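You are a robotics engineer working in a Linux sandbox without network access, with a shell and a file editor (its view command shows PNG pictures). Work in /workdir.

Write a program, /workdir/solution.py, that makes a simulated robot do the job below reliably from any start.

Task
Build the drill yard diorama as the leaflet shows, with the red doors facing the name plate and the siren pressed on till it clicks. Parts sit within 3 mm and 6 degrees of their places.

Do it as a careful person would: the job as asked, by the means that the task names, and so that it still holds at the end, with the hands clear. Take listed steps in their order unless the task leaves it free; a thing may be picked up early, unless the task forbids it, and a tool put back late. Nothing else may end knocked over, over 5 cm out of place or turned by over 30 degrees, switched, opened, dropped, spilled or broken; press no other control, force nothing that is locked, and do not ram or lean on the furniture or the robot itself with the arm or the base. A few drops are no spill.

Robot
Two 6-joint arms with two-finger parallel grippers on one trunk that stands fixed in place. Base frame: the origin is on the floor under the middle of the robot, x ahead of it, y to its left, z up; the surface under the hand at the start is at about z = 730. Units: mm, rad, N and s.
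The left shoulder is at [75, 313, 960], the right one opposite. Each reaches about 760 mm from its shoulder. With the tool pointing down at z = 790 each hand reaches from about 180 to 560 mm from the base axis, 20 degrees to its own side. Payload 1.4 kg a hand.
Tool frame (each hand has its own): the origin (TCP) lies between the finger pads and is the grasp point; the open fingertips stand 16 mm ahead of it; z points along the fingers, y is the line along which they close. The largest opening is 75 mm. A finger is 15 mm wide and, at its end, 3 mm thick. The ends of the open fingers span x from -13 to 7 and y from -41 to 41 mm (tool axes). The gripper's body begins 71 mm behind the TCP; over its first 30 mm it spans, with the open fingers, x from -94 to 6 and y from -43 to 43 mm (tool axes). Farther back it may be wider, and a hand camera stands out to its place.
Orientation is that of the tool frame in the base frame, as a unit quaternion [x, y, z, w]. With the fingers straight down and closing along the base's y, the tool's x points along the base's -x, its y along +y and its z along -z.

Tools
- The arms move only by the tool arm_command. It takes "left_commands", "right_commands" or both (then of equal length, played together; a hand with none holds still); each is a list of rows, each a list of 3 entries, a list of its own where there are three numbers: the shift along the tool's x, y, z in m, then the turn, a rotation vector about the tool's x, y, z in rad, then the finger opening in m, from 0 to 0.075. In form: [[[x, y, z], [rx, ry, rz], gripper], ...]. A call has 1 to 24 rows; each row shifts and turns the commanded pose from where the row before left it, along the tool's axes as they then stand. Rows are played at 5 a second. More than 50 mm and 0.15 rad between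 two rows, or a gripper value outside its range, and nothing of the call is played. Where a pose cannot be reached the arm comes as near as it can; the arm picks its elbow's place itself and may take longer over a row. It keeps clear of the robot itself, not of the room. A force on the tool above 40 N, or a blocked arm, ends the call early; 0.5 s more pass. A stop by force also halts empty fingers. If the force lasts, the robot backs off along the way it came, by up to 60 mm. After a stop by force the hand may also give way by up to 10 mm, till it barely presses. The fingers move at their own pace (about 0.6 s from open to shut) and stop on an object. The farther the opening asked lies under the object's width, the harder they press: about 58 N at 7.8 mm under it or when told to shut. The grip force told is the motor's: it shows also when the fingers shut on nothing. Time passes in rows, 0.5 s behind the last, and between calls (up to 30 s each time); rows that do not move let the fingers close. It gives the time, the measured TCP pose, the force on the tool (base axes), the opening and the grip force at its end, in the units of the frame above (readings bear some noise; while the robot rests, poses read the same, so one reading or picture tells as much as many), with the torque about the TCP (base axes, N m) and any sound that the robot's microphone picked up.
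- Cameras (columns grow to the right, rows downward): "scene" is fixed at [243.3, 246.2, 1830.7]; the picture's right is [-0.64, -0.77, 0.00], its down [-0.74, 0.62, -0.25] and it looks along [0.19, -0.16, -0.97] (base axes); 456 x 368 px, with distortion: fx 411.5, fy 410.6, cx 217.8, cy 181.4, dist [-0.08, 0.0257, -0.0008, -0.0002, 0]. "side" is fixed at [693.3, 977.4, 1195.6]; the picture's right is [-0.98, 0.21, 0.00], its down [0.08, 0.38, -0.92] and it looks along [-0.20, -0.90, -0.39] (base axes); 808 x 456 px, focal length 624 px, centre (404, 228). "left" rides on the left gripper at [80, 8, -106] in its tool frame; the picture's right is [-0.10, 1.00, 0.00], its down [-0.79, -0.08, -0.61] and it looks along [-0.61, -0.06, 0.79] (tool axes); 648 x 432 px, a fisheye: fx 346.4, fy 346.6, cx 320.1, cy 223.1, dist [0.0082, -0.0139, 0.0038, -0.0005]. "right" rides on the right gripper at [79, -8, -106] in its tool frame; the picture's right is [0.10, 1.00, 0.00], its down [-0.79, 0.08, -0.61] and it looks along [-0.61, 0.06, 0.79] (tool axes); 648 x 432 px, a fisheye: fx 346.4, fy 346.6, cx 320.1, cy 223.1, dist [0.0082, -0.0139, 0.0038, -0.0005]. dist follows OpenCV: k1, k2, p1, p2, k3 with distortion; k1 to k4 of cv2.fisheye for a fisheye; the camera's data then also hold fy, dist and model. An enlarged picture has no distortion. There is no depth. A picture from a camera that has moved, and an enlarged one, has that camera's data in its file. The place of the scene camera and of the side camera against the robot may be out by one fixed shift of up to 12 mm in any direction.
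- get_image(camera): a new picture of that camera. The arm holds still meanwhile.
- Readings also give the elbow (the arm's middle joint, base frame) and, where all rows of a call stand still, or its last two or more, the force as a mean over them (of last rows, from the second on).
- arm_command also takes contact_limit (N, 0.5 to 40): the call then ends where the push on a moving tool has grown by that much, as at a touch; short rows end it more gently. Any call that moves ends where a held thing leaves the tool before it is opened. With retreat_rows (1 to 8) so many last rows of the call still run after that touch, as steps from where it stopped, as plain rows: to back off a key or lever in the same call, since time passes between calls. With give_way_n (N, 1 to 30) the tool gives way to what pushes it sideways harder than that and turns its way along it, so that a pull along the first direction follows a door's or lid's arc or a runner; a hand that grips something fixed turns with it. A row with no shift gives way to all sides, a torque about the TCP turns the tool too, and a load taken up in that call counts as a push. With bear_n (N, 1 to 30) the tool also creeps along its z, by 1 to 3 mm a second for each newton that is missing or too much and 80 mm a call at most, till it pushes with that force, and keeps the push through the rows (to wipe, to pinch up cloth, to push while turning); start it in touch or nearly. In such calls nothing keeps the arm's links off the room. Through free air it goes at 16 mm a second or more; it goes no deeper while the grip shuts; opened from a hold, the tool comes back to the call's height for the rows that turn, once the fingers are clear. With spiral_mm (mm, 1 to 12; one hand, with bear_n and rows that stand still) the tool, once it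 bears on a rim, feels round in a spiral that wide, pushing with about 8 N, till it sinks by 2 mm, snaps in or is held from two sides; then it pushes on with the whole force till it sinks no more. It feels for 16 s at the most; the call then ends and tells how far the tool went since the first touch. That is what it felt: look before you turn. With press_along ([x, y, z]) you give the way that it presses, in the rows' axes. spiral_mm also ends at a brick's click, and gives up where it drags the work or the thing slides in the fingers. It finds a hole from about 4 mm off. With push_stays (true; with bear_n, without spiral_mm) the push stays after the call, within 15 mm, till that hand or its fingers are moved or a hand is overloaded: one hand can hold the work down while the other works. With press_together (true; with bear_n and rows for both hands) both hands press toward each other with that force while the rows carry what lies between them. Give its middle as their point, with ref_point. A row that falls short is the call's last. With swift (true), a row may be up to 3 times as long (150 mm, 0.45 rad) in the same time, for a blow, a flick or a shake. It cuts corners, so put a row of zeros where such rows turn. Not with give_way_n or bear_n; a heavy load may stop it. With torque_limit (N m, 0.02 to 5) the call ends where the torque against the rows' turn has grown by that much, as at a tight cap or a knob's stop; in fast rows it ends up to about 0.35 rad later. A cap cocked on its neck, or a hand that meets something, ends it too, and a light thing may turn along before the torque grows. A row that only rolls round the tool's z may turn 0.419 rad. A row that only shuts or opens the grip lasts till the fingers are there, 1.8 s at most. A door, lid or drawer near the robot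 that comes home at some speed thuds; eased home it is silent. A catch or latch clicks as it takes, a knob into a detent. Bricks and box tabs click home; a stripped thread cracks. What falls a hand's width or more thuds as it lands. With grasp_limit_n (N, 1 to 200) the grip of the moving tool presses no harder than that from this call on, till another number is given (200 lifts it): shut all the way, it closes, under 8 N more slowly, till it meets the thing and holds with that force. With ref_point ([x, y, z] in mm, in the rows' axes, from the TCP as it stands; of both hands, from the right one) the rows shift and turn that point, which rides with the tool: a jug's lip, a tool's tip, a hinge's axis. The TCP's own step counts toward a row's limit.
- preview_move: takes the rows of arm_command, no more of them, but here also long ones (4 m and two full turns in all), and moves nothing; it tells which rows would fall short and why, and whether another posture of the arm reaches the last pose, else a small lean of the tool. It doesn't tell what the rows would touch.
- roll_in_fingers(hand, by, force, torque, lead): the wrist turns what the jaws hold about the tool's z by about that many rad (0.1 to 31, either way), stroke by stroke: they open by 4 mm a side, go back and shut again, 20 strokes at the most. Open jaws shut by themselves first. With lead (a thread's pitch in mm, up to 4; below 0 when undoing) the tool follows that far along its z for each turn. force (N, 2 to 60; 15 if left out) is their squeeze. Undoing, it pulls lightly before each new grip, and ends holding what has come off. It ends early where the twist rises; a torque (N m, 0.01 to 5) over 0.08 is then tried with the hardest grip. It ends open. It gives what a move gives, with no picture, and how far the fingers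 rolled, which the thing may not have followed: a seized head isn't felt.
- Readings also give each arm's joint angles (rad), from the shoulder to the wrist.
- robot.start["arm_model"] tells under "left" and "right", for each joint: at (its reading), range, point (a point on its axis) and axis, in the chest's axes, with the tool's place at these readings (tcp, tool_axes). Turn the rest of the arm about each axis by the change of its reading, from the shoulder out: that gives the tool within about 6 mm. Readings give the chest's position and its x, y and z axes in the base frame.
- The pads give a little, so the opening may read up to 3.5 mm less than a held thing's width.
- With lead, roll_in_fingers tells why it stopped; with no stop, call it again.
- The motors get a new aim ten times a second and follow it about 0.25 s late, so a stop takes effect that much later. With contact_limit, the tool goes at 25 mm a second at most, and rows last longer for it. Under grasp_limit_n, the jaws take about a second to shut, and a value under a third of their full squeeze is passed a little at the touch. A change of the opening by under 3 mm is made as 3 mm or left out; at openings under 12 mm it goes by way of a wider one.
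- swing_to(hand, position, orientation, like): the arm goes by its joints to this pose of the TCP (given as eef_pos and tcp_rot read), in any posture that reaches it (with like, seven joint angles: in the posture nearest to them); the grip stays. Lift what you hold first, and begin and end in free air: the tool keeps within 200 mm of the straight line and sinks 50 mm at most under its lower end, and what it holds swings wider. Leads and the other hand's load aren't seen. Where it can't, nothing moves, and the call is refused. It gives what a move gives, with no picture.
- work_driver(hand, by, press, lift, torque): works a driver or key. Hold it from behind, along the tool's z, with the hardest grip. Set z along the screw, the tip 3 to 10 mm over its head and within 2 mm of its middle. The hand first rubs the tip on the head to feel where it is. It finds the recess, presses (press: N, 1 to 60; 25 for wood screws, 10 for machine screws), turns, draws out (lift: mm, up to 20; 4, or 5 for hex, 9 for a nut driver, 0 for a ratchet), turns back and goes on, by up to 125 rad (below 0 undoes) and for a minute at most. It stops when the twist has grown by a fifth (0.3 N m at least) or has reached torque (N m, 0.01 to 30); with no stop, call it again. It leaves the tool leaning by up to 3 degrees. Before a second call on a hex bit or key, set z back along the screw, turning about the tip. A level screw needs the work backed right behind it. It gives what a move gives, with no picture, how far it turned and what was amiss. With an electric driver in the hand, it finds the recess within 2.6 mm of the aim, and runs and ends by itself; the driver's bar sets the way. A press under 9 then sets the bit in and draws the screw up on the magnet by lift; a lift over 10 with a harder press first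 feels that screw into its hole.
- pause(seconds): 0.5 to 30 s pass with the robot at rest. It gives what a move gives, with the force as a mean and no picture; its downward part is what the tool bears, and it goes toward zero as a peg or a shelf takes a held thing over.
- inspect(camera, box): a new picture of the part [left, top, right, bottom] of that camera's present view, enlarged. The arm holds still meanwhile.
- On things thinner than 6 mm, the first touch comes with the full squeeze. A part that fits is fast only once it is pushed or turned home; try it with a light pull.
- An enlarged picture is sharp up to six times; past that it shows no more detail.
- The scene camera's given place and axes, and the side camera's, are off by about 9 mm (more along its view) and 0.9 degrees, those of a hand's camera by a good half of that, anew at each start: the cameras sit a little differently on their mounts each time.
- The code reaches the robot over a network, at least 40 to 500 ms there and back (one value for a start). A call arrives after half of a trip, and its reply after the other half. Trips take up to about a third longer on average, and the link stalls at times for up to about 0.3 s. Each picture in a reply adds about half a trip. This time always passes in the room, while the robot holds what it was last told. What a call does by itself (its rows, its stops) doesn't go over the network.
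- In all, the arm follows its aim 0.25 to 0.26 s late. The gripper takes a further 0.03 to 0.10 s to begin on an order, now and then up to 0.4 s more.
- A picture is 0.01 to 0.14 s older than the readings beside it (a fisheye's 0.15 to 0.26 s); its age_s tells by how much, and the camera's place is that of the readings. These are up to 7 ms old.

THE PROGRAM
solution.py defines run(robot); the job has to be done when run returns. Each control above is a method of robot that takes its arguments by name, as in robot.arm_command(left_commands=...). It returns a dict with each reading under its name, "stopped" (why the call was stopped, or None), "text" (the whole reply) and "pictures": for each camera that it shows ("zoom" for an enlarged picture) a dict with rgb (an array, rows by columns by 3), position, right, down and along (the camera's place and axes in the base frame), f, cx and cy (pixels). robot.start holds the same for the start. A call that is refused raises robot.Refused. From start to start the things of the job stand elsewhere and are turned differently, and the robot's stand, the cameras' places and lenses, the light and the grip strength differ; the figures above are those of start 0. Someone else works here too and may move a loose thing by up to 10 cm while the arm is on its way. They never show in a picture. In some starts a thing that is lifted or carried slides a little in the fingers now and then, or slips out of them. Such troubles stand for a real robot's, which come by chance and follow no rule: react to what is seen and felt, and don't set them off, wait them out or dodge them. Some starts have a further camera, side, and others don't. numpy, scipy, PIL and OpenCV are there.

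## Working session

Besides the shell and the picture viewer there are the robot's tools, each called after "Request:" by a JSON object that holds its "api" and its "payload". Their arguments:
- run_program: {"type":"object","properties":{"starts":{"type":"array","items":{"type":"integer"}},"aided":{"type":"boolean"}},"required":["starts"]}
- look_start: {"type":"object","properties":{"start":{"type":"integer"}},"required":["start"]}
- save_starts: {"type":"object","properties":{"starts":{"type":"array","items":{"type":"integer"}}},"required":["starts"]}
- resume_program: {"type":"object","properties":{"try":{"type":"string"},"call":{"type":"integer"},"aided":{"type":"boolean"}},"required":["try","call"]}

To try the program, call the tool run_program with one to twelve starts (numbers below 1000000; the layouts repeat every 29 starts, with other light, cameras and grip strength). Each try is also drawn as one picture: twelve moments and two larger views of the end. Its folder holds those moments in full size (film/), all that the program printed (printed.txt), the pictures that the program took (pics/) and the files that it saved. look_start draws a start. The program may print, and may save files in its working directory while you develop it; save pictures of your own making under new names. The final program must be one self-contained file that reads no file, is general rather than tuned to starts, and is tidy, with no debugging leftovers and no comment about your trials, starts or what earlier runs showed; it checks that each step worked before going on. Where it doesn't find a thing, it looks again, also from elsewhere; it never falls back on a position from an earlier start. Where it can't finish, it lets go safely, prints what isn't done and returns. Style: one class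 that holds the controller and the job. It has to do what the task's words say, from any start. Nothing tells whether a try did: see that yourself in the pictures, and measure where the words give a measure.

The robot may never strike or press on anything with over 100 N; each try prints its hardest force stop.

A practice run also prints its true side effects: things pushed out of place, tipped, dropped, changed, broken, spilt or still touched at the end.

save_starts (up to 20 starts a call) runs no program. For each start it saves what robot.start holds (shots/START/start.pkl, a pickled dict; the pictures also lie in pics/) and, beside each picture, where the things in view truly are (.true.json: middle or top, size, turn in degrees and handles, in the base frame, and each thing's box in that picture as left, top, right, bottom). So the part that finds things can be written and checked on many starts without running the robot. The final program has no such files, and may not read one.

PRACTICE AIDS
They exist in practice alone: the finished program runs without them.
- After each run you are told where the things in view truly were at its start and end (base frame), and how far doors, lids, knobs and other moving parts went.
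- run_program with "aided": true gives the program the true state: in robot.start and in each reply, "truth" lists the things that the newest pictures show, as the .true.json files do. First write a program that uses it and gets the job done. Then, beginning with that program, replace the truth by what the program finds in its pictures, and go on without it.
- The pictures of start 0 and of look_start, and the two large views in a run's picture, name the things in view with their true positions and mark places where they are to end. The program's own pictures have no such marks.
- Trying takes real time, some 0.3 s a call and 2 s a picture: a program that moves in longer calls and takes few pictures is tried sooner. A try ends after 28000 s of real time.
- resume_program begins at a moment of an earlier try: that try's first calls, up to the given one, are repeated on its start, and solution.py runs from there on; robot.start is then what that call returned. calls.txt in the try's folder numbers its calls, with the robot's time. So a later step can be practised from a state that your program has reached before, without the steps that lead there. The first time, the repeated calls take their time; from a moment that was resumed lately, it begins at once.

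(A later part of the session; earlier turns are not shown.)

```bash
cd /workdir; cat src/g_look.py; cat dev/opt.py dev/tail_dev.py
```

```text
    # ------------------------------------------------------------ looking

    def picture(self, camera, points=None):
        """A new picture, enlarged on the points if there are any."""
        if points is None:
            picture = self.robot.get_image(camera=camera.name)["pictures"][camera.name]
        else:
            camera.lens.T = self.where(camera)
            pixels, size = project(camera.lens, points), np.array(camera.lens.rgb.shape[1::-1])
            half = np.minimum(max(np.ptp(pixels, axis=0).max() / 2, size[0] / 12), size / 2)
            middle = np.clip((pixels.min(0) + pixels.max(0)) / 2, half, size - half)
            picture = self.enlarged(camera, middle, half)
        view = view_of(picture)
        view.T, view.cast = self.where(camera), camera.lens.cast
        return view

    def enlarged(self, camera, middle, half):
        frame = [int(round(edge)) for edge in (*(middle - half), *(middle + half))]
        return self.robot.inspect(camera=camera.name, box=frame)["pictures"]["zoom"]

    def around(self, thing, margin):
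        low, high = thing.sort.form.low - margin, thing.sort.form.high + margin
        return at(self.where(thing), list(itertools.product(*zip(low, high))))

    def take_in(self, view, camera, node, form, others, least):
        """Fit a node's form in a picture and, if at least so much of it matches, believe the fit."""
        view.T, T = self.where(camera), self.where(node)
        pivot = T[:3, 3]
        slopes = self.slopes(node, pivot) - self.slopes(camera, pivot)
        result = fit(view, [(form, T)], others, pivot, slopes @ self.doubt @ slopes.T + spread(0.02, 0.005))
        good, node.absent = result.match >= least and result.edges >= 12, result.match < 0.13 and result.edges > 40
        if good and node.sort and node.sort.width:
            shown, colours = agreement(view, node.sort, result.motion @ T, others)
            good = shown > 0.08 and colours > 0.4
        if good:
            self.correct(slopes, result.twist, result.information)
            view.T = self.where(camera)
        return good

    def observe(self, view, camera, thing):
        others = self.scenery(camera, thing)
        good = self.take_in(view, camera, thing, thing.sort.form, others, 0.25 if thing.sort.width else 0.2)
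        if good and thing.sort.width and thing.parent is self.board:
            self.stand(thing)
        if good and thing.sort.key == BRICK:
            self.read_faces(view, thing, others)
        return good

    def look(self, camera, *subjects, points=None):
        """Take a picture and fit what it shows. Returns the picture and, for each subject, whether it is there."""
        view = self.picture(camera, points)
        return view, self.study(view, camera, *subjects)

    def take_bearings(self, view, arm):
        """Match the scene as a whole, which cannot be mistaken, in case the hand is far from where it is thought to be."""
        whole = [self.base, self.board] + [part for part in self.parts if part.known and part is not arm.load]
        forms, pivot = [(thing.sort.form, self.where(thing)) for thing in whole], self.where(self.base)[:3, 3]
        others = self.scenery(arm.camera, self.table, *whole) + [(TABLE.form, shift(0, 0, -80) @ self.where(self.table))]
        slopes, wider = self.slopes(self.base, pivot) - self.slopes(arm.camera, pivot), self.doubt.copy()
        wider[arm.slot, arm.slot] += np.diag(np.r_[JOINT_OFFSETS / 2, np.zeros(6)] ** 2)
        near, far = (fit(view, forms, others, pivot, slopes @ doubt @ slopes.T + spread(0.5, 0.1))
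                     for doubt in (self.doubt, wider))
        if far.support > 1.3 * near.support and far.match > 0.3:
            self.doubt, near = wider, far
        if near.match > 0.3 and norm(near.twist[:3]) > 4:
            self.correct(slopes, near.twist, np.zeros((6, 6)))
            view.T = self.where(arm.camera)

    def study(self, view, camera, *subjects):
        if view.model == "fisheye" and self.base.known:
            self.take_bearings(view, camera.parent)
        forms = self.scenery(camera)
        balance(view, forms, next(k for k, (form, _) in enumerate(forms) if form is BOARD.form))
        camera.lens.cast = view.cast
        seen = {}
        resting = [part for part in self.parts if part.known and not part.parent.side]
        for thing in (self.base, self.board, *subjects, *resting):
            if thing.known and id(thing) not in seen and self.in_view(view, thing):
                seen[id(thing)] = bool(self.observe(view, camera, thing))
        for part in resting[::-1]:
            if camera.parent and any(seen.values()) and seen.get(id(part)) is False and self.gone(view, camera, part):
                if self.built(part):
                    self.suspect = True
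                else:
                    self.lose(part)
                    self.search(view, camera, part.T[:3, 3], 140)
        return [seen.get(id(subject), False) for subject in subjects]

    def gone(self, view, camera, part):
        """Whether a part's place is in plain view and shows something else."""
        T = self.where(part)
        if self.covered(part) or norm(T[:3, 3] - view.T[:3, 3]) > 10 * part.sort.width + 100:
            return False
        shown, colours = agreement(view, part.sort, T, self.scenery(camera, part))
        return shown > 0.7 and (part.absent or colours < 0.25)

    def in_view(self, view, thing):
        return inside(view, project(view, self.around(thing, 0))).any() or not thing.sort.width

    def read_faces(self, view, part, others):
        """Weigh each wall in view as bare, with a window or with doors, by how red it is."""
        T, eye = self.where(part), view.T[:3, 3]
        half = part.sort.form.high[:2].round()
        across = (-5.5, 5.5) if part.plain is STOREY else (-28, -14, 14, 28)
        for face in (0, 1, 2, 3) if part.plain is STOREY else (0, 2):
            wall = T @ spin(Z, face * np.pi / 2) @ shift(0, -half[1 - face % 2], 0)
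            spots = at(wall, [(x + dx, -0.2, z) for x in across for dx in (-2, 0, 2) for z in range(19, 34, 2)])
            rays, distance = unit(spots - eye), norm(spots - eye)
            facing = (rays @ wall[:3, 1]).mean()
            shown = (cast(others, eye, rays)[0] > distance) & inside(view, project(view, spots), 2)
            if facing > 0.17 and shown.mean() > 0.45:
                red = np.median(seen_tints(view, spots[None, shown], 0.5)[0, :, 1])
                weight = min(1, facing * 25 * view.f[0] / distance.mean() / 14) ** 2
                part.faces[face] += weight * ((np.clip(red, 0.1, 0.9) - np.array([0.51, 0.1, 0.9])) / 0.13).clip(-3, 3) ** 2
        self.identify(part)

    def identify(self, part):
        """Tell a storey's sort, or the side of the doors, if the walls seen so far leave no doubt."""
        bare, window, door = part.faces.T
        if part.plain is SHELL:
            options = [(door[k] + bare[2 - k], HOUSE, k) for k in (0, 2)]
        elif part.plain is STOREY:
            options = [(bare.sum() - bare[k] + door[k], GROUND, k) for k in range(4)] + [(window.sum(), WINDOW, 0)]
        else:
            return
        (least, sort, face), second = sorted(options, key=lambda option: option[0])[:2]
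        if second[0] - least > 6:
            part.sort, part.T = sort, part.T @ spin(Z, face * np.pi / 2)
            part.faces = np.roll(part.faces, -face, 0)

    def vantages(self, arm, target, distances):
        """Free postures that have a point in the hand camera's view, and what each costs."""
        poses = [shift(target) @ spin(Z, yaw * DEG) @ spin(Y, -lean * DEG) @ DOWN @ shift(aside, 0, -distance)
                 for yaw in range(-165, 180, 15) for lean in (-15, 0, 15, 30) for aside in (0, 70) for distance in distances]
        postures = joints_for(arm.side, np.array(poses))
        costs = strain(postures - self.offsets(arm))
        postures, costs = postures[costs < 1], costs[costs < 1]
        free = self.gaps(arm, postures, hand_balls(75, 75), self.obstacles()) > 38
        return postures[free], costs[free] + 0.1 * np.abs(postures[free] - self.posture(arm)).max(1)

    def walk_round(self, part):
        """Look at the walls of a part that have not been seen yet."""
        T = self.where(part)
        middle, options = at(T, part.sort.middle), []
        normals = np.array([(T @ spin(Z, face * np.pi / 2))[:3, 1] for face in range(4)])
        unseen = np.exp(-np.ptp(part.faces, axis=1) / 4) * ((1, 1, 1, 1) if part.sort is STOREY else (1, 0, 1, 0))
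        for arm in self.arms:
            postures, costs = self.vantages(arm, middle, (110, 170))
            eyes = at(tool_at(arm.side, postures), arm.camera.T[:3, 3])
            facing = unit(middle - 28 * normals - eyes[:, None])[..., None, :] @ normals[..., None]
            clear = np.array([cast(self.scenery(self.scene, part), middle, unit(eye - middle)[None])[2][0] < 0 for eye in eyes])
            gains = np.clip((facing[..., 0, 0] - 0.17) / 0.25, 0, 1) @ unseen * clear
            options += [(gain - 0.3 * cost + 0.05 * np.random.random(), arm, posture)
                        for gain, cost, posture in zip(gains, costs, postures)]
        if not options:
            raise RuntimeError(f"no hand gets near the {part.sort.name}")
        _, arm, posture = max(options, key=lambda option: option[0])
        self.travel(arm, posture, 75)
        self.check(arm, part)

    def check(self, arm, part):
        """Look closely at a loose part, and write it off if it is not there."""
        self.loosen(part, 3, 4)
        believed = self.where(part)
        there = self.look(arm.camera, part)[1][0]
        if part.known and (part.sort is BUTT or part.sort is SIREN):
            there |= self.reconsider(arm.camera, part)
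        if not there:
            if close(believed, self.where(part), 8, 8):
                self.lose(part)
            raise RuntimeError(f"the {part.sort.name} is not where it was")

    def reconsider(self, camera, part):
        """A small round part looks much the same however it lies, so try all its ways in an enlarged picture."""
        view, sort, T = self.picture(camera, self.around(part, 18)), part.sort, self.where(part)
        ways = [way for rest in sort.rests
                for _, way in guesses(view, sort, rest, self.level_at(at(T, sort.middle)), 8, self.ground())]
        ways += [way @ about(sort.middle, np.r_[0, 0, 0, np.pi * X]) for way in (T, *ways) if abs(way[2, 2]) < 0.5]
        others = self.scenery(camera, part)
        best = max((self.rate(view, sort, way, others) for way in ways), key=lambda guess: guess.merit)
        if best.merit > 1.05 * self.rate(view, sort, T, others).merit and best.T[:3, 2] @ T[:3, 2] < 0.9:
            self.move_node(part, best.T, spread(2, 3), self.board)
        return self.observe(view, camera, part)

    def stand(self, part):
        """Take in that a loose part which is about in one of its rests, and all over one level, lies flat on it."""
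        T, sort = self.where(part), part.sort
        middle, levels = at(T, sort.middle), [self.level_at(corner)[2] for corner in self.around(part, 3)]
        ups = np.array([rest @ sort.turns for rest in sort.rests])[..., 2, :3].reshape(-1, 3) @ T[:3, :3].T
        miss = np.r_[0, 0, 0, np.cross(ups[ups[:, 2].argmax()], self.where(self.board)[:3, 2])]
        miss[2] = np.mean(levels) - at(about(middle, miss) @ T, sort.corners)[:, 2].min()
        socketed = sort is POST and T[2, 2] > 0.9
        if np.ptp(levels) < 1.5 and abs(miss[2]) < 12 and ups[:, 2].max() > 0.98 and not socketed:
            slopes = self.slopes(part, middle) - self.slopes(self.board, middle)
            information = np.linalg.inv(spread((100, 100, 0.6), (1, 1, 100)))
            pull = np.linalg.inv(slopes @ self.doubt @ slopes.T)
            self.correct(slopes, np.linalg.solve(information + pull, information @ miss), information)

    def lose(self, part):
        falls = np.array([shift(0, 0, -drop) for drop in range(0, 400, 2)]) @ self.where(part)
        part.T = falls[(gap_to(self.obstacles(part), at(falls, part.sort.skin)) > 0).argmin()]
        part.known, part.parent, part.hints, part.sought = False, None, [part.T], 0
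        part.sort, part.faces = part.plain, np.zeros((4, 3))
        for arm in self.arms:
            if arm.load is part:
                arm.load = None
        for step in self.steps:
            if step.part is part or step.below and not step.below.part:
                step.part = None

    def ground(self):
        return [(thing.sort.form, self.where(thing)) for thing in (self.table, self.board, self.base)]

    def level_at(self, point):
        """The point on the table, the board or the base that lies over or under a point."""
        top = np.r_[point[:2], TABLE_Z + 100]
        return top - Z * min(cast(self.ground(), top, -Z[None])[0][0], 100)

    def rate(self, view, sort, T, others, pivot=None, prior=spread((3, 3, 4), (6, 6, 7)), shade=0.25):
        """Fit a guess. Returns the pose, how well it explains the picture, and its merit against rival guesses."""
        form, starts, pivot = sort.form, [T], T[:3, 3] if pivot is None else pivot
        if sort is SIREN and view.f[0] > 4 * norm(pivot - view.T[:3, 3]):
            form, starts = SLOTTED_SIREN, T @ spin(Z, np.array([-10, 0, 10]) * DEG)
            prior = prior + spread(0, (0, 0, 5), T[:3, :3])
        result, T = max(((fit(view, [(form, T)], others, pivot, prior, 200), T) for T in starts),
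                        key=lambda pair: pair[0].support)
        shown, colours = agreement(view, sort, result.motion @ T, others, shade)
        score = result.match * colours**2 * min(1, shown / 0.6)
        return Bag(sort=sort, T=result.motion @ T, score=score, merit=np.sqrt(score * result.support) * colours)

    def search(self, view, camera, centre, half):
        """Find missing parts in a picture, within so far of a centre."""
        ground = self.ground()
        for ways, least in ((slice(0, 1), 0.33), (slice(None), 0.24)):
            missing, others = [part for part in self.parts if not part.known], self.scenery(camera)
            known = [(form, T) for form, T in others if not any(form is flat for flat, _ in ground)]
            found = []
            for sort in {id(part.sort): part.sort for part in missing}.values():
                poses = [T for part in missing if part.sort is sort for T in part.hints]
                level = np.r_[centre[:2], TABLE_Z + BOARD_HEIGHT + sort.middle[2]]
                for spot in patches(view, sort, level, half, known, 4 + 4 * (sort.key in (BRICK, STONE))):
                    for rest in sort.rests if sort.round else sort.rests[ways]:
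                        drawn = guesses(view, sort, rest, self.level_at(spot), max(0.7 * sort.radius, 12), ground)
                        poses += [T for score, T in drawn if score > 0.3]
                found += [self.rate(view, sort, T, others) for T in poses]
            for guess in sorted(found, key=lambda guess: -guess.score):
                part = next((part for part in missing if part.sort is guess.sort and not part.known), None)
                core = at(guess.T, guess.sort.skin * 0.7 + guess.sort.middle * 0.3)[None]
                if part and guess.score > least and gap_to(self.obstacles(self.board, self.table, self.base), core)[0] > 0:
                    self.move_node(part, guess.T, spread(3, 4), self.board)
                    self.observe(view, camera, part)

    def find_base(self, camera):
        """Find the base; the board under it lies where the base stood at first."""
        view, first = self.picture(camera), not self.board.known
        board = shift(460, 0, TABLE_Z) @ spin(Z, -np.pi / 2) if first else self.where(self.board)
        prior = spread(10, (3, 3, 6)) if camera.parent else spread((8, 8, 3), (0.5, 0.5, 6))
        fits = [(fit(view, [(BASE.form, T)], self.scenery(camera), T[:3, 3], prior), T) for _, T in
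                guesses(view, BASE, BASE.rests[0], at(board, Z * BOARD_HEIGHT), (200, 300), [(BOARD.form, board)], 5)]
        result, T = max(fits, key=lambda pair: pair[0].match)
        T = result.motion @ T
        T = shift(*T[:2, 3], board[2, 3]) @ spin(Z, np.arctan2(T[1, 0], T[0, 0]))
        if first:
            self.move_node(self.board, T, spread((25, 25, 5), (0.1, 0.1, 2)))
        mm, degrees = (1.5, 0.4) if first else (8, 2)
        self.move_node(self.base, T @ shift(0, 0, BOARD_HEIGHT), spread((mm, mm, 0.1), (0.03, 0.03, degrees)), self.board)
        self.table.known = True
        self.base.known = self.look(camera, self.base, points=None if camera.parent else self.around(self.base, 70))[1][0]
        self.board.known = self.table.known = self.base.known or not first

    def find_leaflet(self, view, camera):
        """The leaflet is in the arms' way, and its pictures must not be taken for parts."""
        starts = [self.where(self.board) @ shift(x, 0, 0) @ LEAFLET_SITE for x in range(-120, 121, 60)]
        others, prior = self.scenery(camera, self.leaflet), spread((12, 35, 2), (0.1, 1, 6))
        result, T = max(((fit(view, [(LEAFLET.form, T)], others, T[:3, 3], prior), T) for T in starts),
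                        key=lambda pair: pair[0].match * min(pair[0].edges, 100))
        if result.match > 0.35:
            self.move_node(self.leaflet, result.motion @ T, spread(5, 1), self.board)

    def overview(self):
        """Search the whole workplace as the scene camera sees it, joined from enlarged pictures."""
        for arm in self.arms:
            self.park(arm)
        whole = self.picture(self.scene)
        size = np.array(whole.rgb.shape[1::-1])
        area = at(self.where(self.board), level_grid(Z * 30, WORKPLACE, 30).reshape(-1, 3))
        pixels = project(whole, area)
        pixels = pixels[inside(whole, pixels)]
        half = size / 2 / np.clip(0.9 * norm(area - whole.T[:3, 3]).mean() / whole.f[0], 1, 6)
        counts = np.ceil(np.ptp(pixels, axis=0) / (1.9 * half)).astype(int)
        middles = [(pixels.min(0) + pixels.max(0)) / 2 + (np.array(index) - (counts - 1) / 2) * 1.9 * half
                   for index in np.ndindex(*counts)]
        view = mosaic(whole, [view_of(self.enlarged(self.scene, np.clip(middle, half, size - half), half))
                              for middle in middles if (abs(pixels - middle) < half * 0.85).all(1).any()])
        self.study(view, self.scene)
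        if not self.leaflet.known:
            self.find_leaflet(view, self.scene)
        self.search(view, self.scene, self.where(self.board)[:3, 3], abs(self.where(self.board)[:2, :2]) @ WORKPLACE)

    def calibrate(self, arm):
        """Find the hand's camera by the fingers, and the joints' offsets by the base from three sides."""
        target, taken = at(self.where(self.base), (-70 * arm.side, 0, BASE_HEIGHT)), []
        for _ in range(3):
            postures, costs = self.vantages(arm, target, (130, 190))
            if not len(postures):
                return
            spans = [norm((postures - other) * (3, 2, 2, 2, 2, 1)) for other in taken]
            taken.append(postures[((np.min(spans, 0) if taken else abs(postures[:, 5])) - 2 * costs).argmax()])
            self.travel(arm, taken[-1], 75)
            view = self.picture(arm.camera)
            self.take_in(view, arm.camera, arm, fingers(round(arm.width)), self.scenery(self.scene), 0.25)
            self.study(view, arm.camera)
            self.search(view, arm.camera, target, 260)

    def seek_base(self):
        """Look for the base from above and, if the arms hide it there, with their own cameras."""
        for arm in self.arms:
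            self.park(arm)
        self.find_base(self.scene)
        for arm in self.arms:
            if not self.base.known:
                self.travel(arm, joints_for(arm.side, shift(320, 50 + 90 * arm.side, 1000) @ DOWN))
                self.find_base(arm.camera)
                self.park(arm)
        if not self.base.known:
            raise RuntimeError("the base is not to be seen")

    def survey(self):
        for post, site in zip(self.parts[-2:], HOLDER_SITES):
            post.hints = [self.where(self.board) @ shift(*site, BOARD_HEIGHT)]
        self.overview()
        for arm in self.arms:
            self.calibrate(arm)
        self.surveyed = True

    def seek(self, part):
        """Look for a missing part where it was last, then from above, then all over the workplace."""
        part.sought += 1
        spots = [T[:3, 3] for T in part.hints] + [None]
        spots += list(at(self.where(self.board), [(x, y, 20) for x in (330, -330, 120, -120) for y in (-110, 110)]))
        for spot in spots:
            if part.known:
                return
            if spot is None:
                self.overview()
                continue
            options = []
            for arm in self.arms:
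                postures, costs = self.vantages(arm, spot, (170, 230))
                steep = (tool_at(arm.side, postures) @ arm.camera.T)[:, 2, 2]
                options += [(cost, arm, posture) for cost, posture in zip(costs + 2 * steep, postures)]
            if options:
                _, arm, posture = min(options, key=lambda option: option[0])
                self.travel(arm, posture, 75)
                self.search(self.look(arm.camera)[0], arm.camera, spot, 220)

sim=1700; real=7000; most=12; upto=99
def setup(b):
    b._drop={'water butt':.4,'pump house':.8,'roof':1,'ground storey':.5,'window storey':.4,'roof deck':.7,'siren':.6,'lantern post':.25}; b._each=1


def run(robot):
    import sys, time, traceback; sys.path.insert(0,'/workdir/dev')
    import rec
    exec(open('/workdir/dev/trace.py').read(),globals())
    import os; opt={'start':int(os.getcwd().split('start')[-1])}; exec(open('/workdir/dev/opt.py').read(),globals(),opt)
    t0=time.time(); c0=time.process_time(); r=rec.Rec(robot,opt.get('sim',1200),opt.get('real',4000)); B,say=traced(r); b=B(r); b._most=opt.get('most',99); b._upto=opt.get('upto',99)
    try:
        if 'setup' in opt: opt['setup'](b)
        b.build()
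    except BaseException: say(traceback.format_exc()); print(traceback.format_exc().strip().split('\n')[-1])
    print('done',sum(bool(s.part) for s in b.steps),'real %d cpu %d sim %d'%(time.time()-t0,time.process_time()-c0,r.time))
```

```bash
cd /workdir; cat dev/trace.py; cat dev/ov.sh; cat dev/lows.py; cat dev/moved.py; cat dev/st.py
```

```text
"""Development tracer: exec'd in the solution's namespace."""
import time as _t, traceback as _tb, pickle as _pk
_NAMES={'tower ground storey':'ground storey','tower window storey':'window storey','tower roof deck':'roof deck','model pump house':'pump house','pump house roof':'roof','model water butt':'water butt','model lantern post':'lantern post','model siren':'siren','diorama base':'base'}
def traced(robot,out='trace.txt'):
    np.set_printoptions(precision=1,suppress=True,linewidth=200)
    F=open(out,'w'); D=[0]
    def say(*a): print('%3d %5.0f'%(robot.n,robot.time),' '*D[0],*a,file=F,flush=True)
    def nm(a):
        if isinstance(a,Bag): return a.name if hasattr(a,'name') else a.sort.name if getattr(a,'sort',None) else ''
        return ''
    class Traced(Builder):
        pass
    def wrap(name,after=None):
        f=getattr(Builder,name)
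        def g(s,*a,**k):
            say(name,*[nm(x) for x in a]); D[0]+=1
            try: r=f(s,*a,**k)
            except Exception as e:
                if D[0]==1: say('!!',repr(e),*([_tb.format_exc()] if type(e) is not RuntimeError else []))
                raise
            finally: D[0]-=1
            if after: after(s,r,*a)
            return r
        setattr(Traced,name,g)
    for n in 'seek_base set_down survey seek shove walk_round pick put aim lower press release withdraw review overview lose reconsider'.split(): wrap(n)
    def tilt(T): return np.arccos(np.clip(-T[2,2],-1,1))/DEG
    wrap('plan_shove',lambda s,r,part,step: say('  ->',r[0].name,r[2].contact,r[2].way,r[2].length,'tilt %.0f'%tilt(r[1][1]),'to',at(r[2].place,part.sort.middle)))
    wrap('plan_pick',lambda s,r,part,step,_: r and say('  ->',r[0].name,'at',s.where(part)[:3,3],'pinch',at(r[1],PINCH),'tilt %.0f'%tilt(s.where(part)@r[1]),'askew'*(not np.allclose(r[1],r[2]))))
    wrap('plan_put',lambda s,r,arm,step: r and say('  ->',r.bearer.sort.name,s.over(r,0)[:3,3],'tilt %.0f'%tilt(s.over(r,0)@inv(arm.load.T))))
    mis0=globals().get('_mis0') or misfit; globals()['_mis0']=mis0
    def mis1(sort,T,seat):
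        r=mis0(sort,T,seat)
        if r[0]<30: say('  misfit',twist_between(seat,T)[:3],'%.1fd'%r[2])
        return r
    globals()['misfit']=mis1
    fits=[]; fit0=globals().get('_fit0') or fit; globals()['_fit0']=fit0
    def fit1(*a,**k):
        r=fit0(*a,**k); fits.append(r); return r
    globals()['fit']=fit1
    line=[]
    def take_in(s,view,camera,node,*a):
        g=Builder.take_in(s,view,camera,node,*a); r=fits[-1]; del fits[:]
        if r.edges>=12 and (node.parent is camera.parent or not g or norm(r.twist[:3])>1.5 or node is s.base or any(node is x for x in s._subj)):
            line.append('%s%s %.2f/%.0f %.1fmm %.1fd'%('' if g else 'NO ',nm(node)[:6],r.match,r.edges,norm(r.twist[:3]),norm(r.twist[3:])/DEG))
        return g
    Traced.take_in=take_in; Traced._subj=()
    def study(s,view,camera,*subj):
        s._subj=subj; s._view=view; del line[:]; r=Builder.study(s,view,camera,*subj); say('see',camera.name,'; '.join(line))
        _pk.dump((robot.n,view.T,view.f,view.c,[(t.sort.name,s.where(t)) for t in s.things()],camera.parent and (s.where(camera.parent),camera.parent.width)),S); S.flush()
        return r
    Traced.study=study; S=open(out+'.pk','wb')
    def nudge(s,arm,now,goal,*a):
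        r=Builder.nudge(s,arm,now,goal,*a); t=twist_between(now,goal)
        say('  miss',t[:3],t[3:]/DEG,'%.1f'%r[1],'step',(r[0]*1000).round().astype(int)); return r
    Traced.nudge=nudge
    def grip(s,arm,o,**k): Builder.grip(s,arm,o,**k); say('grip',o,'->',arm.width)
    Traced.grip=grip
    def travel(s,arm,*a,**k):
        s._carry=arm.load is not None and not k.get('parking')
        try: return Builder.travel(s,arm,*a,**k)
        finally: s._carry=False
    Traced.travel=travel; _rng=np.random.default_rng()
    def send(s,arm,c,**k):
        p=arm.load; hz=getattr(s,'_drop',{}).get(p and p.sort.name,0)
        if getattr(s,'_carry',0) and p and hz and getattr(p,'drops',0)<getattr(s,'_each',1) and len(c)>4 and _rng.random()<hz:
            row=int(_rng.integers(0,min(len(c)-2,20))); p.drops=getattr(p,'drops',0)+1
            robot.open_from=(row,min(75,arm.width+5)); Builder.send(s,arm,c[:row+3]); robot.open_from=None
            say('TEST DROP',p.sort.name,'row',row,'of',len(c),'at',tool_at(arm.side,c[max(row-1,0)])[:3,3]); s._carry=False
            Builder.send(s,arm,[arm.command]*2); s.lose(p); s._bad=getattr(s,'_bad',0)-1; raise RuntimeError('test: the held thing left the tool in row %d'%row)
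        Builder.send(s,arm,c,**k); snd=[l for l in robot.last['text'].split('\n') if 'heard' in l or 'reach' in l or 'short' in l]
        if snd or norm(arm.force)>5: say('  F',arm.force,s.where(arm)[:3,3],*snd)
    Traced.send=send
    def see_load(s,arm,*a):
        p=arm.load
        try: Builder.see_load(s,arm,*a)
        finally:
            if arm.load:
                say('  load %.2f'%p.score,at(p.T,p.sort.middle),'axis',(p.T[:3,2]*100).round().astype(int),'anchor',at(arm.hold,p.sort.middle))
                c=arm.camera; v=s._view; _pk.dump((robot.n,s.where(c),v.f,v.c,[(t.sort.name,s.where(t)) for t in s.things()],(s.where(arm),arm.width)),S); S.flush()
    Traced.see_load=see_load
    def attempt(s,*a):
        r=Builder.attempt(s,*a); s._bad=getattr(s,'_bad',0)+(not r)
        if s._bad>getattr(s,'_most',99): raise robot.Cap('setbacks')
        return r
    Traced.attempt=attempt
    def search(s,*a):
        was=[p.known for p in s.parts]; Builder.search(s,*a)
        new=[(p.sort.name,at(s.where(p),p.sort.middle).round().astype(int).tolist(),round(float(s.where(p)[2,2]),2)) for p,w in zip(s.parts,was) if p.known and not w]
        if new: say('found',*new)
    Traced.search=search
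    def seated(s,part,step):
        r=Builder.seated(s,part,step)
        if r: say('SEATED',part.sort.name)
        return r
    kinds={id(v):k for k,v in globals().items() if isinstance(v,Bag)}
    class P(_pk.Pickler):
        def persistent_id(self,o): return kinds.get(id(o))
    def advance(s,step):
        if sum(bool(x.part) for x in s.steps)>=getattr(s,'_upto',99): raise robot.Cap('upto')
        st={k:v for k,v in s.__dict__.items() if k!='robot' and k[0]!='_' and not callable(v)}; P(open('state_%03d.pk'%robot.n,'wb')).dump(st)
        return Builder.advance(s,step)
    Traced.advance=advance
    Traced.seated=seated
    return Traced,say
def restore(b,path):
    class U(_pk.Unpickler):
        def persistent_load(self,k): return globals()[k]
    b.__dict__.update(U(open(path,'rb')).load())
#!/bin/bash
# ov.sh RUN : one-line overview of a trace
grep -E "^ *[0-9]+ +[0-9]+ +(pick|put|seek|walk|review|SEATED|shove|lose|found|lower|press|!!)" /workdir/runs/$1/trace.txt | awk '{s=$3; if(s=="!!"){s="!!"; for(i=5;i<=10;i++) s=s" "$i} else if(s=="lower"){printf "L "; next} else if(s=="put"){printf "put%s ",$1; next} else if (s=="SEATED"){printf "OK@%s | ",$2; next} else s=s" "$4; printf "%s:%s ", $1,s}'; echo
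"""lows.py PART RUN... : one line per lowering"""
import sys,re,glob
part=sys.argv[1]
for run in sys.argv[2:]:
    L=open(run+'/trace.txt').read().split('\n'); cur=None; out=[]; last=''; axis=''
    for i,l in enumerate(L):
        w=l.split()
        if len(w)<3: continue
        if w[2]=='pick': cur=' '.join(w[3:3+(len(w)-3)//2])
        if not cur or part not in cur: continue
        if w[2]=='load': axis=re.search(r'axis (\[.*?\])',l).group(1)
        if w[2]=='miss': last=re.search(r'miss (\[.*?\])',l).group(1)
        if w[2]=='aim': na=0
        if w[2]=='load' and 'na' in dir(): na+=1
        if w[2]=='lower':
            s='%s %s %s n%d ax%s hover%s ->'%(run[5:],w[0],w[3][0],na,axis,last); ind=len(l)-len(l[9:].lstrip())
            for m in L[i+1:]:
                v=m.split()
                if len(v)<3: continue
                if len(m)-len(m[9:].lstrip())<=ind: s+=' '+v[2]; break
                if v[2]=='misfit': s+=' '+re.search(r'misfit (\[.*?\])',m).group(1)
                if v[2]=='press': s+=' press'
            print(re.sub(r' +',' ',s).replace('[ ','['))
"""moved.py RUN [from to] : when things truly moved (per truth in the replies)"""
exec(open('/workdir/dev/st.py').read())
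last={}; a,b=(int(sys.argv[2]),int(sys.argv[3])) if len(sys.argv)>2 else (0,1e9); only=sys.argv[4] if len(sys.argv)>4 else ''
for n,x in stream('/workdir/runs/'+sys.argv[1]):
    if n>b: break
    name,k,r=pickle.loads(zlib.decompress(x)); seen={}
    for t in r.get('truth') or []: seen.setdefault(t['name'],[]).append(t)
    for nm,ts in seen.items():
        for t in ts:
            c=np.array(t['centre']); old=last.setdefault(nm,[]); d=[norm(c-o) for o in old]
            if not d or min(d)>2.5:
                if d and n>=a and only in nm: print(n,nm[-13:],c.astype(int),'yaw',int(t.get('yaw',0)),'tilt',t.get('tilt'),end=' | ')
                old.append(c); del old[:-(2 if 'window' in nm or 'post' in nm else 1)]
print()
exec(open('/workdir/dev/lib.py').read())
exec('import zlib'+open('/workdir/dev/show.py').read().split("if __name__")[0].split('import zlib')[1])
exec(open('/workdir/dev/trace.py').read())
def state(run,n):
    b=Builder.__new__(Builder); restore(b,'/workdir/runs/%s/state_%03d.pk'%(run,n)); return b
```

```bash
cd /workdir; dev/ov.sh 025_start145 | cut -c1-170 | head -90
```

```text
0:seek_base  12:found ('water 26:pick water put36 38:lose water 38:!! the held thing left the tool 40:seek water 44:found ('water 44:pick water put54 L L L L L 123:!! wat
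```

```bash
cd /workdir; /usr/bin/env python3 dev/lows.py butt runs/025_start145 | cut -c1-170; sed -n '/^ 44 /,/^ 75 /p' runs/025_start145/trace.txt | cut -c1-170 | head -70
```

```text
025_start145 60 l n1 ax[45 -5 -89] hover[0.1 -0.4 0.5] -> [-1.2 1.9 7.8] [2. 0.3 6.1] [2.3 0.1 6.2] aim
025_start145 75 l n2 ax[45 -3 -89] hover[0. -0.3 2.3] -> [1.3 -0.8 7.4] [6.3 3. 5.8] aim
025_start145 87 l n2 ax[45 -1 -90] hover[-1.3 0.3 -0.7] -> [2.3 -0.7 9.7] [4.3 1.3 8.8] aim
025_start145 102 l n3 ax[46 -2 -89] hover[0.5 -0.4 3.3] -> [1.4 -0.1 8.7] [5.4 2.2 7.1] aim
025_start145 117 l n3 ax[45 -2 -89] hover[0.5 -0.1 2.2] -> [1.3 -0.7 9.8] [3.1 -0.9 9.8] !!
025_start145 143 l n5 ax[46 -7 -89] hover[0.2 -0.2 -1.5] -> [0.7 0.1 8.8] [2.6 -2.2 7. ] aim
025_start145 170 l n7 ax[46 -3 -89] hover[-0.4 -1.6 -0.1] -> [0.6 1.2 9. ] [1.3 -2.6 8.2] aim
025_start145 194 l n6 ax[46 -4 -89] hover[1.2 -0.5 0.8] -> [0.2 -0.1 9.9] [2.2 -1.9 9.3] aim
025_start145 206 l n2 ax[46 -5 -89] hover[0.3 -0.2 -0.2] -> [0.7 -0. 8.5] [1.4 -2.4 7.6] aim
025_start145 221 l n3 ax[46 -2 -89] hover[-0.8 -0.7 -0. ] -> [3.4 -0.1 10.1] !!
025_start145 238 l n3 ax[46 -3 -89] hover[-2.2 0.7 -1.5] -> [5.1 -0.3 5.5] [4.6 0. 5.9] [4.3 0.4 5.4] release
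025_start145 271 l n2 ax[-39 0 -92] hover[-0.3 -0.2 1.4] -> [0.2 0.3 8.1] [0.1 0.2 1.3] release
 44    88   see left base 0.53/206 0.7mm 0.1d
 44    88   found ('water butt', [515, -48, 750], -0.01)
 44    88  pick water butt water butt
 44    88   plan_pick water butt water butt 
 44    88     -> left at [524.9 -64.4 750.4] pinch [ 0.  0. 25.] tilt 46 
 46    94   see left base 0.41/210 0.6mm 0.1d; water  0.44/253 0.3mm 0.8d
 46    94   reconsider left water butt
 49    97   see left base 0.43/221 2.2mm 0.3d; water  0.38/257 0.4mm 0.5d
 49    97     miss [ 1.  -2.4  0.2] [-0.3 -0.4 -0.1] 2.2 step [  0   0   0 -10  -8   0]
 50   100     miss [-0.7 -0.5 -1.9] [ 0.4 -0.   0.2] 1.2 step [ 0  0  0  3 -3  0]
 51   102   grip 0 -> 29.0
 53   104   see left base 0.40/208 3.0mm 0.5d
 54   104   see left base 0.72/59 0.1mm 0.0d
 54   104     load 0.33 [ 0.5  0.4 19.9] axis [ 45  -1 -89] anchor [ 0.5  0.  19.9]
 54   104  put left
 54   104   plan_put left 
 54   104     -> base [544.2  16.5 749.8] tilt 27
 56   110   see left base 0.56/198 2.5mm 0.2d; NO ground 0.63/117 0.5mm 0.1d
 57   110   see left base 0.35/185 0.5mm 0.1d
 57   110     load 0.33 [ 0.2  0.5 20.9] axis [ 45  -2 -89] anchor [ 0.5  0.4 19.9]
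 57   110   aim left 
 59   113    see left base 0.57/199 1.8mm 0.3d
 60   113    see left base 0.34/185 0.2mm 0.0d
 60   113      load 0.35 [-0.3  1.  21.9] axis [ 45  -5 -89] anchor [ 0.5  0.4 19.9]
 60   113      miss [ 0.1 -0.4  0.5] [ 1.7  0.9 -0. ] 1.4 step [ 0  0  0  0  0 -8]
 60   113   lower left 
 62   116    see left base 0.54/197 0.8mm 0.1d; NO ground 0.63/123 0.3mm 0.1d
 63   116    see left base 0.33/178 0.1mm 0.0d
 63   116      load 0.30 [ 0.2  0.5 21. ] axis [ 45  -2 -89] anchor [ 0.5  0.4 19.9]
 63   116      misfit [-1.2  1.9  7.8] 0.7d
 63   116      miss [  1.2  -1.9 -10.3] [-0.3 -0.5  0. ] 13.2 step [  0   0  43 -61  -3  -6]
 65   119    see left base 0.54/197 1.5mm 0.2d; NO ground 0.60/88 0.5mm 0.1d
 66   119    see left base 0.33/170 0.1mm 0.0d
 66   119      load 0.35 [ 0.1  0.5 21. ] axis [ 45  -1 -89] anchor [ 0.5  0.4 19.9]
 66   119      misfit [2.  0.3 6.1] 0.4d
 66   119      miss [-2.  -0.3 -8.6] [ 0.   0.4 -0. ] 11.1 step [  0   0  31 -32  -9  -6]
 68   122    see left base 0.54/197 0.5mm 0.1d; NO ground 0.59/88 0.4mm 0.1d
 69   122    see left base 0.34/169 0.2mm 0.0d
 69   122      load 0.35 [ 0.1  0.5 21. ] axis [ 45  -1 -89] anchor [ 0.5  0.4 19.9]
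 69   122      misfit [2.3 0.1 6.2] 0.6d
 69   122   aim left 
 71   125    see left base 0.58/199 2.0mm 0.3d; NO ground 0.65/113 0.4mm 0.1d
 72   125    see left base 0.34/179 0.2mm 0.0d
 72   125      load 0.34 [ 0.9  0.6 19.8] axis [ 46  -2 -89] anchor [ 0.5  0.4 19.9]
 72   125      miss [-2.1  1.8 -5.9] [ 0.8  0.6 -0. ] 3.1 step [ 0 11  0  3  0  0]
 74   127    see left base 0.56/198 0.2mm 0.0d; NO ground 0.64/112 0.4mm 0.1d
 75   127    see left base 0.35/179 0.1mm 0.0d
```

```bash
cd /workdir; cat dev/inhand.py; sed -n 1,60p dev/show.py | cut -c1-200
```

```text
"""inhand.py RUN name from to: believed and true middle of a load in the tool's frame."""
exec(open('/workdir/dev/lib.py').read())
exec('import zlib'+open('/workdir/dev/show.py').read().split("if __name__")[0].split('import zlib')[1])
d=glob.glob('/workdir/runs/'+sys.argv[1])[0]; S=studies(d); ns=[n for n in S if int(sys.argv[3])<=n<=int(sys.argv[4]) and S[n][5]]; C=calls(d,ns); B=None
for n in ns:
    tr=C[n][2].get('truth') or []; B=[t for t in tr if t['name']=='diorama base'] or B; th=S[n][4]; tool=S[n][5][0]
    if not B: continue
    M=[T for a,T in th if a=='base'][0]@shift(BASE.middle)@spin(Z,-B[0]['yaw']*DEG)@shift(-np.array(B[0]['centre']))
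    a,T=min([(a,T) for a,T in th if sys.argv[2] in a],key=lambda x:norm((x[1]-tool)[:3,3])); k=KINDS[a]
    t=min([t for t in tr if NAMES.get(t['name']) is k],key=lambda t:norm(t['centre']-T[:3,3]),default=None)
    print(n,'w %.0f'%S[n][5][1],at(inv(tool)@T,k.middle).round(1),'axis',(inv(tool)@T)[:3,2],'tilt %.0f'%(np.arccos(T[2,2])/DEG),'| true',t and at(inv(tool)@M,t['centre']).round(1),t and t['tilt'])
"""show.py RUN n n n ... : pictures of those calls with the filter's belief drawn in."""
from lib import *
import zlib
def stream(d):
    f=open(d+'/log.pk','rb'); n=0
    while True:
        try: b=pickle.load(f)
        except EOFError: return
        yield n,b; n+=1
def calls(d,ns):
    out={}
    for n,b in stream(d):
        if n in ns: out[n]=pickle.loads(zlib.decompress(b))
        if n>=max(ns): break
    return out
def studies(d):
    f=open(d+'/trace.txt.pk','rb'); S={}
    while True:
        try: s=pickle.load(f); S[s[0]]=s
        except EOFError: return S
KINDS={k.name:k for k in (BASE,BOARD,TABLE,LEAFLET,TRUNK,STOREY,GROUND,WINDOW,HOUSE,ROOF,DECK,SIREN,BUTT,POST)}
if __name__=='__main__':
    d=glob.glob('/workdir/runs/'+sys.argv[1])[0]; opts=[a for a in sys.argv[2:] if '=' in a]; ns=[int(a) for a in sys.argv[2:] if '=' not in a]
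    o=dict(a.split('=') for a in opts); C=calls(d,ns); S=studies(d); ims=[]
    for n in ns:
        name,k,r=C[n]; v=view_of(list(r['pictures'].values())[-1])
        if n in S and 'raw' not in o:
            _,T,f,c,things,tool=S[n][:6]; v.T=T
            th=[(KINDS[a].form,b) for a,b in things if a not in('table','trunk')]
            if tool: th.append((fingers(round(tool[1])),tool[0]))
            im=overlay(v,th,up=2)
        else: im=cv2.resize((255*(v.rgb/255.)**.8).astype('u1'),None,fx=2,fy=2,interpolation=cv2.INTER_CUBIC)
        if 'crop' in o:
            a,b,c_,d_=[2*int(x) for x in o['crop'].split(',')]; im=im[b:d_,a:c_]
        ims.append(im)
    cols=int(o.get('cols',2)); mont(ims,'/tmp/s.png',cols=cols,w=int(o.get('w',1500//cols)),labels=ns)
```

```bash
cd /workdir; python3 dev/inhand.py 025_start145 butt 54 125 | cut -c1-150 | head -12; cd dev; python3 show.py 025_start145 60 63 66 69 cols=2 w=600
```

```text
54 w 29 [ 0.5  0.4 19.9] axis [ 0.45 -0.01 -0.89] tilt 72 | true [-2.7 -0.1 18.8] 90
56 w 29 [ 0.5  0.4 19.9] axis [ 0.45 -0.01 -0.89] tilt 2 | true [-3.3 -0.3 18.3] 19
57 w 29 [ 0.2  0.5 20.9] axis [ 0.45 -0.02 -0.89] tilt 2 | true [-3.4 -0.8 18.1] 19
59 w 29 [ 0.2  0.5 20.9] axis [ 0.45 -0.02 -0.89] tilt 1 | true [-3.4 -0.8 18.2] 18
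60 w 29 [-0.3  1.  21.9] axis [ 0.45 -0.05 -0.89] tilt 2 | true [-3.5 -0.9 18.1] 18
62 w 29 [-0.3  1.  21.9] axis [ 0.45 -0.05 -0.89] tilt 1 | true [-3.2  0.  18. ] 18
63 w 29 [ 0.2  0.5 21. ] axis [ 0.45 -0.02 -0.89] tilt 1 | true [-3.2 -0.  17.9] 18
65 w 29 [ 0.2  0.5 21. ] axis [ 0.45 -0.02 -0.89] tilt 0 | true [-4.4 -0.  17.8] 17
66 w 29 [ 0.1  0.5 21. ] axis [ 0.45 -0.01 -0.89] tilt 0 | true [-3.5  0.4 18.2] 17
68 w 29 [ 0.1  0.5 21. ] axis [ 0.45 -0.01 -0.89] tilt 0 | true [-3.6  0.3 18.3] 17
69 w 29 [ 0.1  0.5 21. ] axis [ 0.45 -0.01 -0.89] tilt 0 | true [-3.7  0.1 18.2] 17
71 w 29 [ 0.1  0.5 21. ] axis [ 0.45 -0.01 -0.89] tilt 1 | true [-2.8 -0.5 18.4] 17
```

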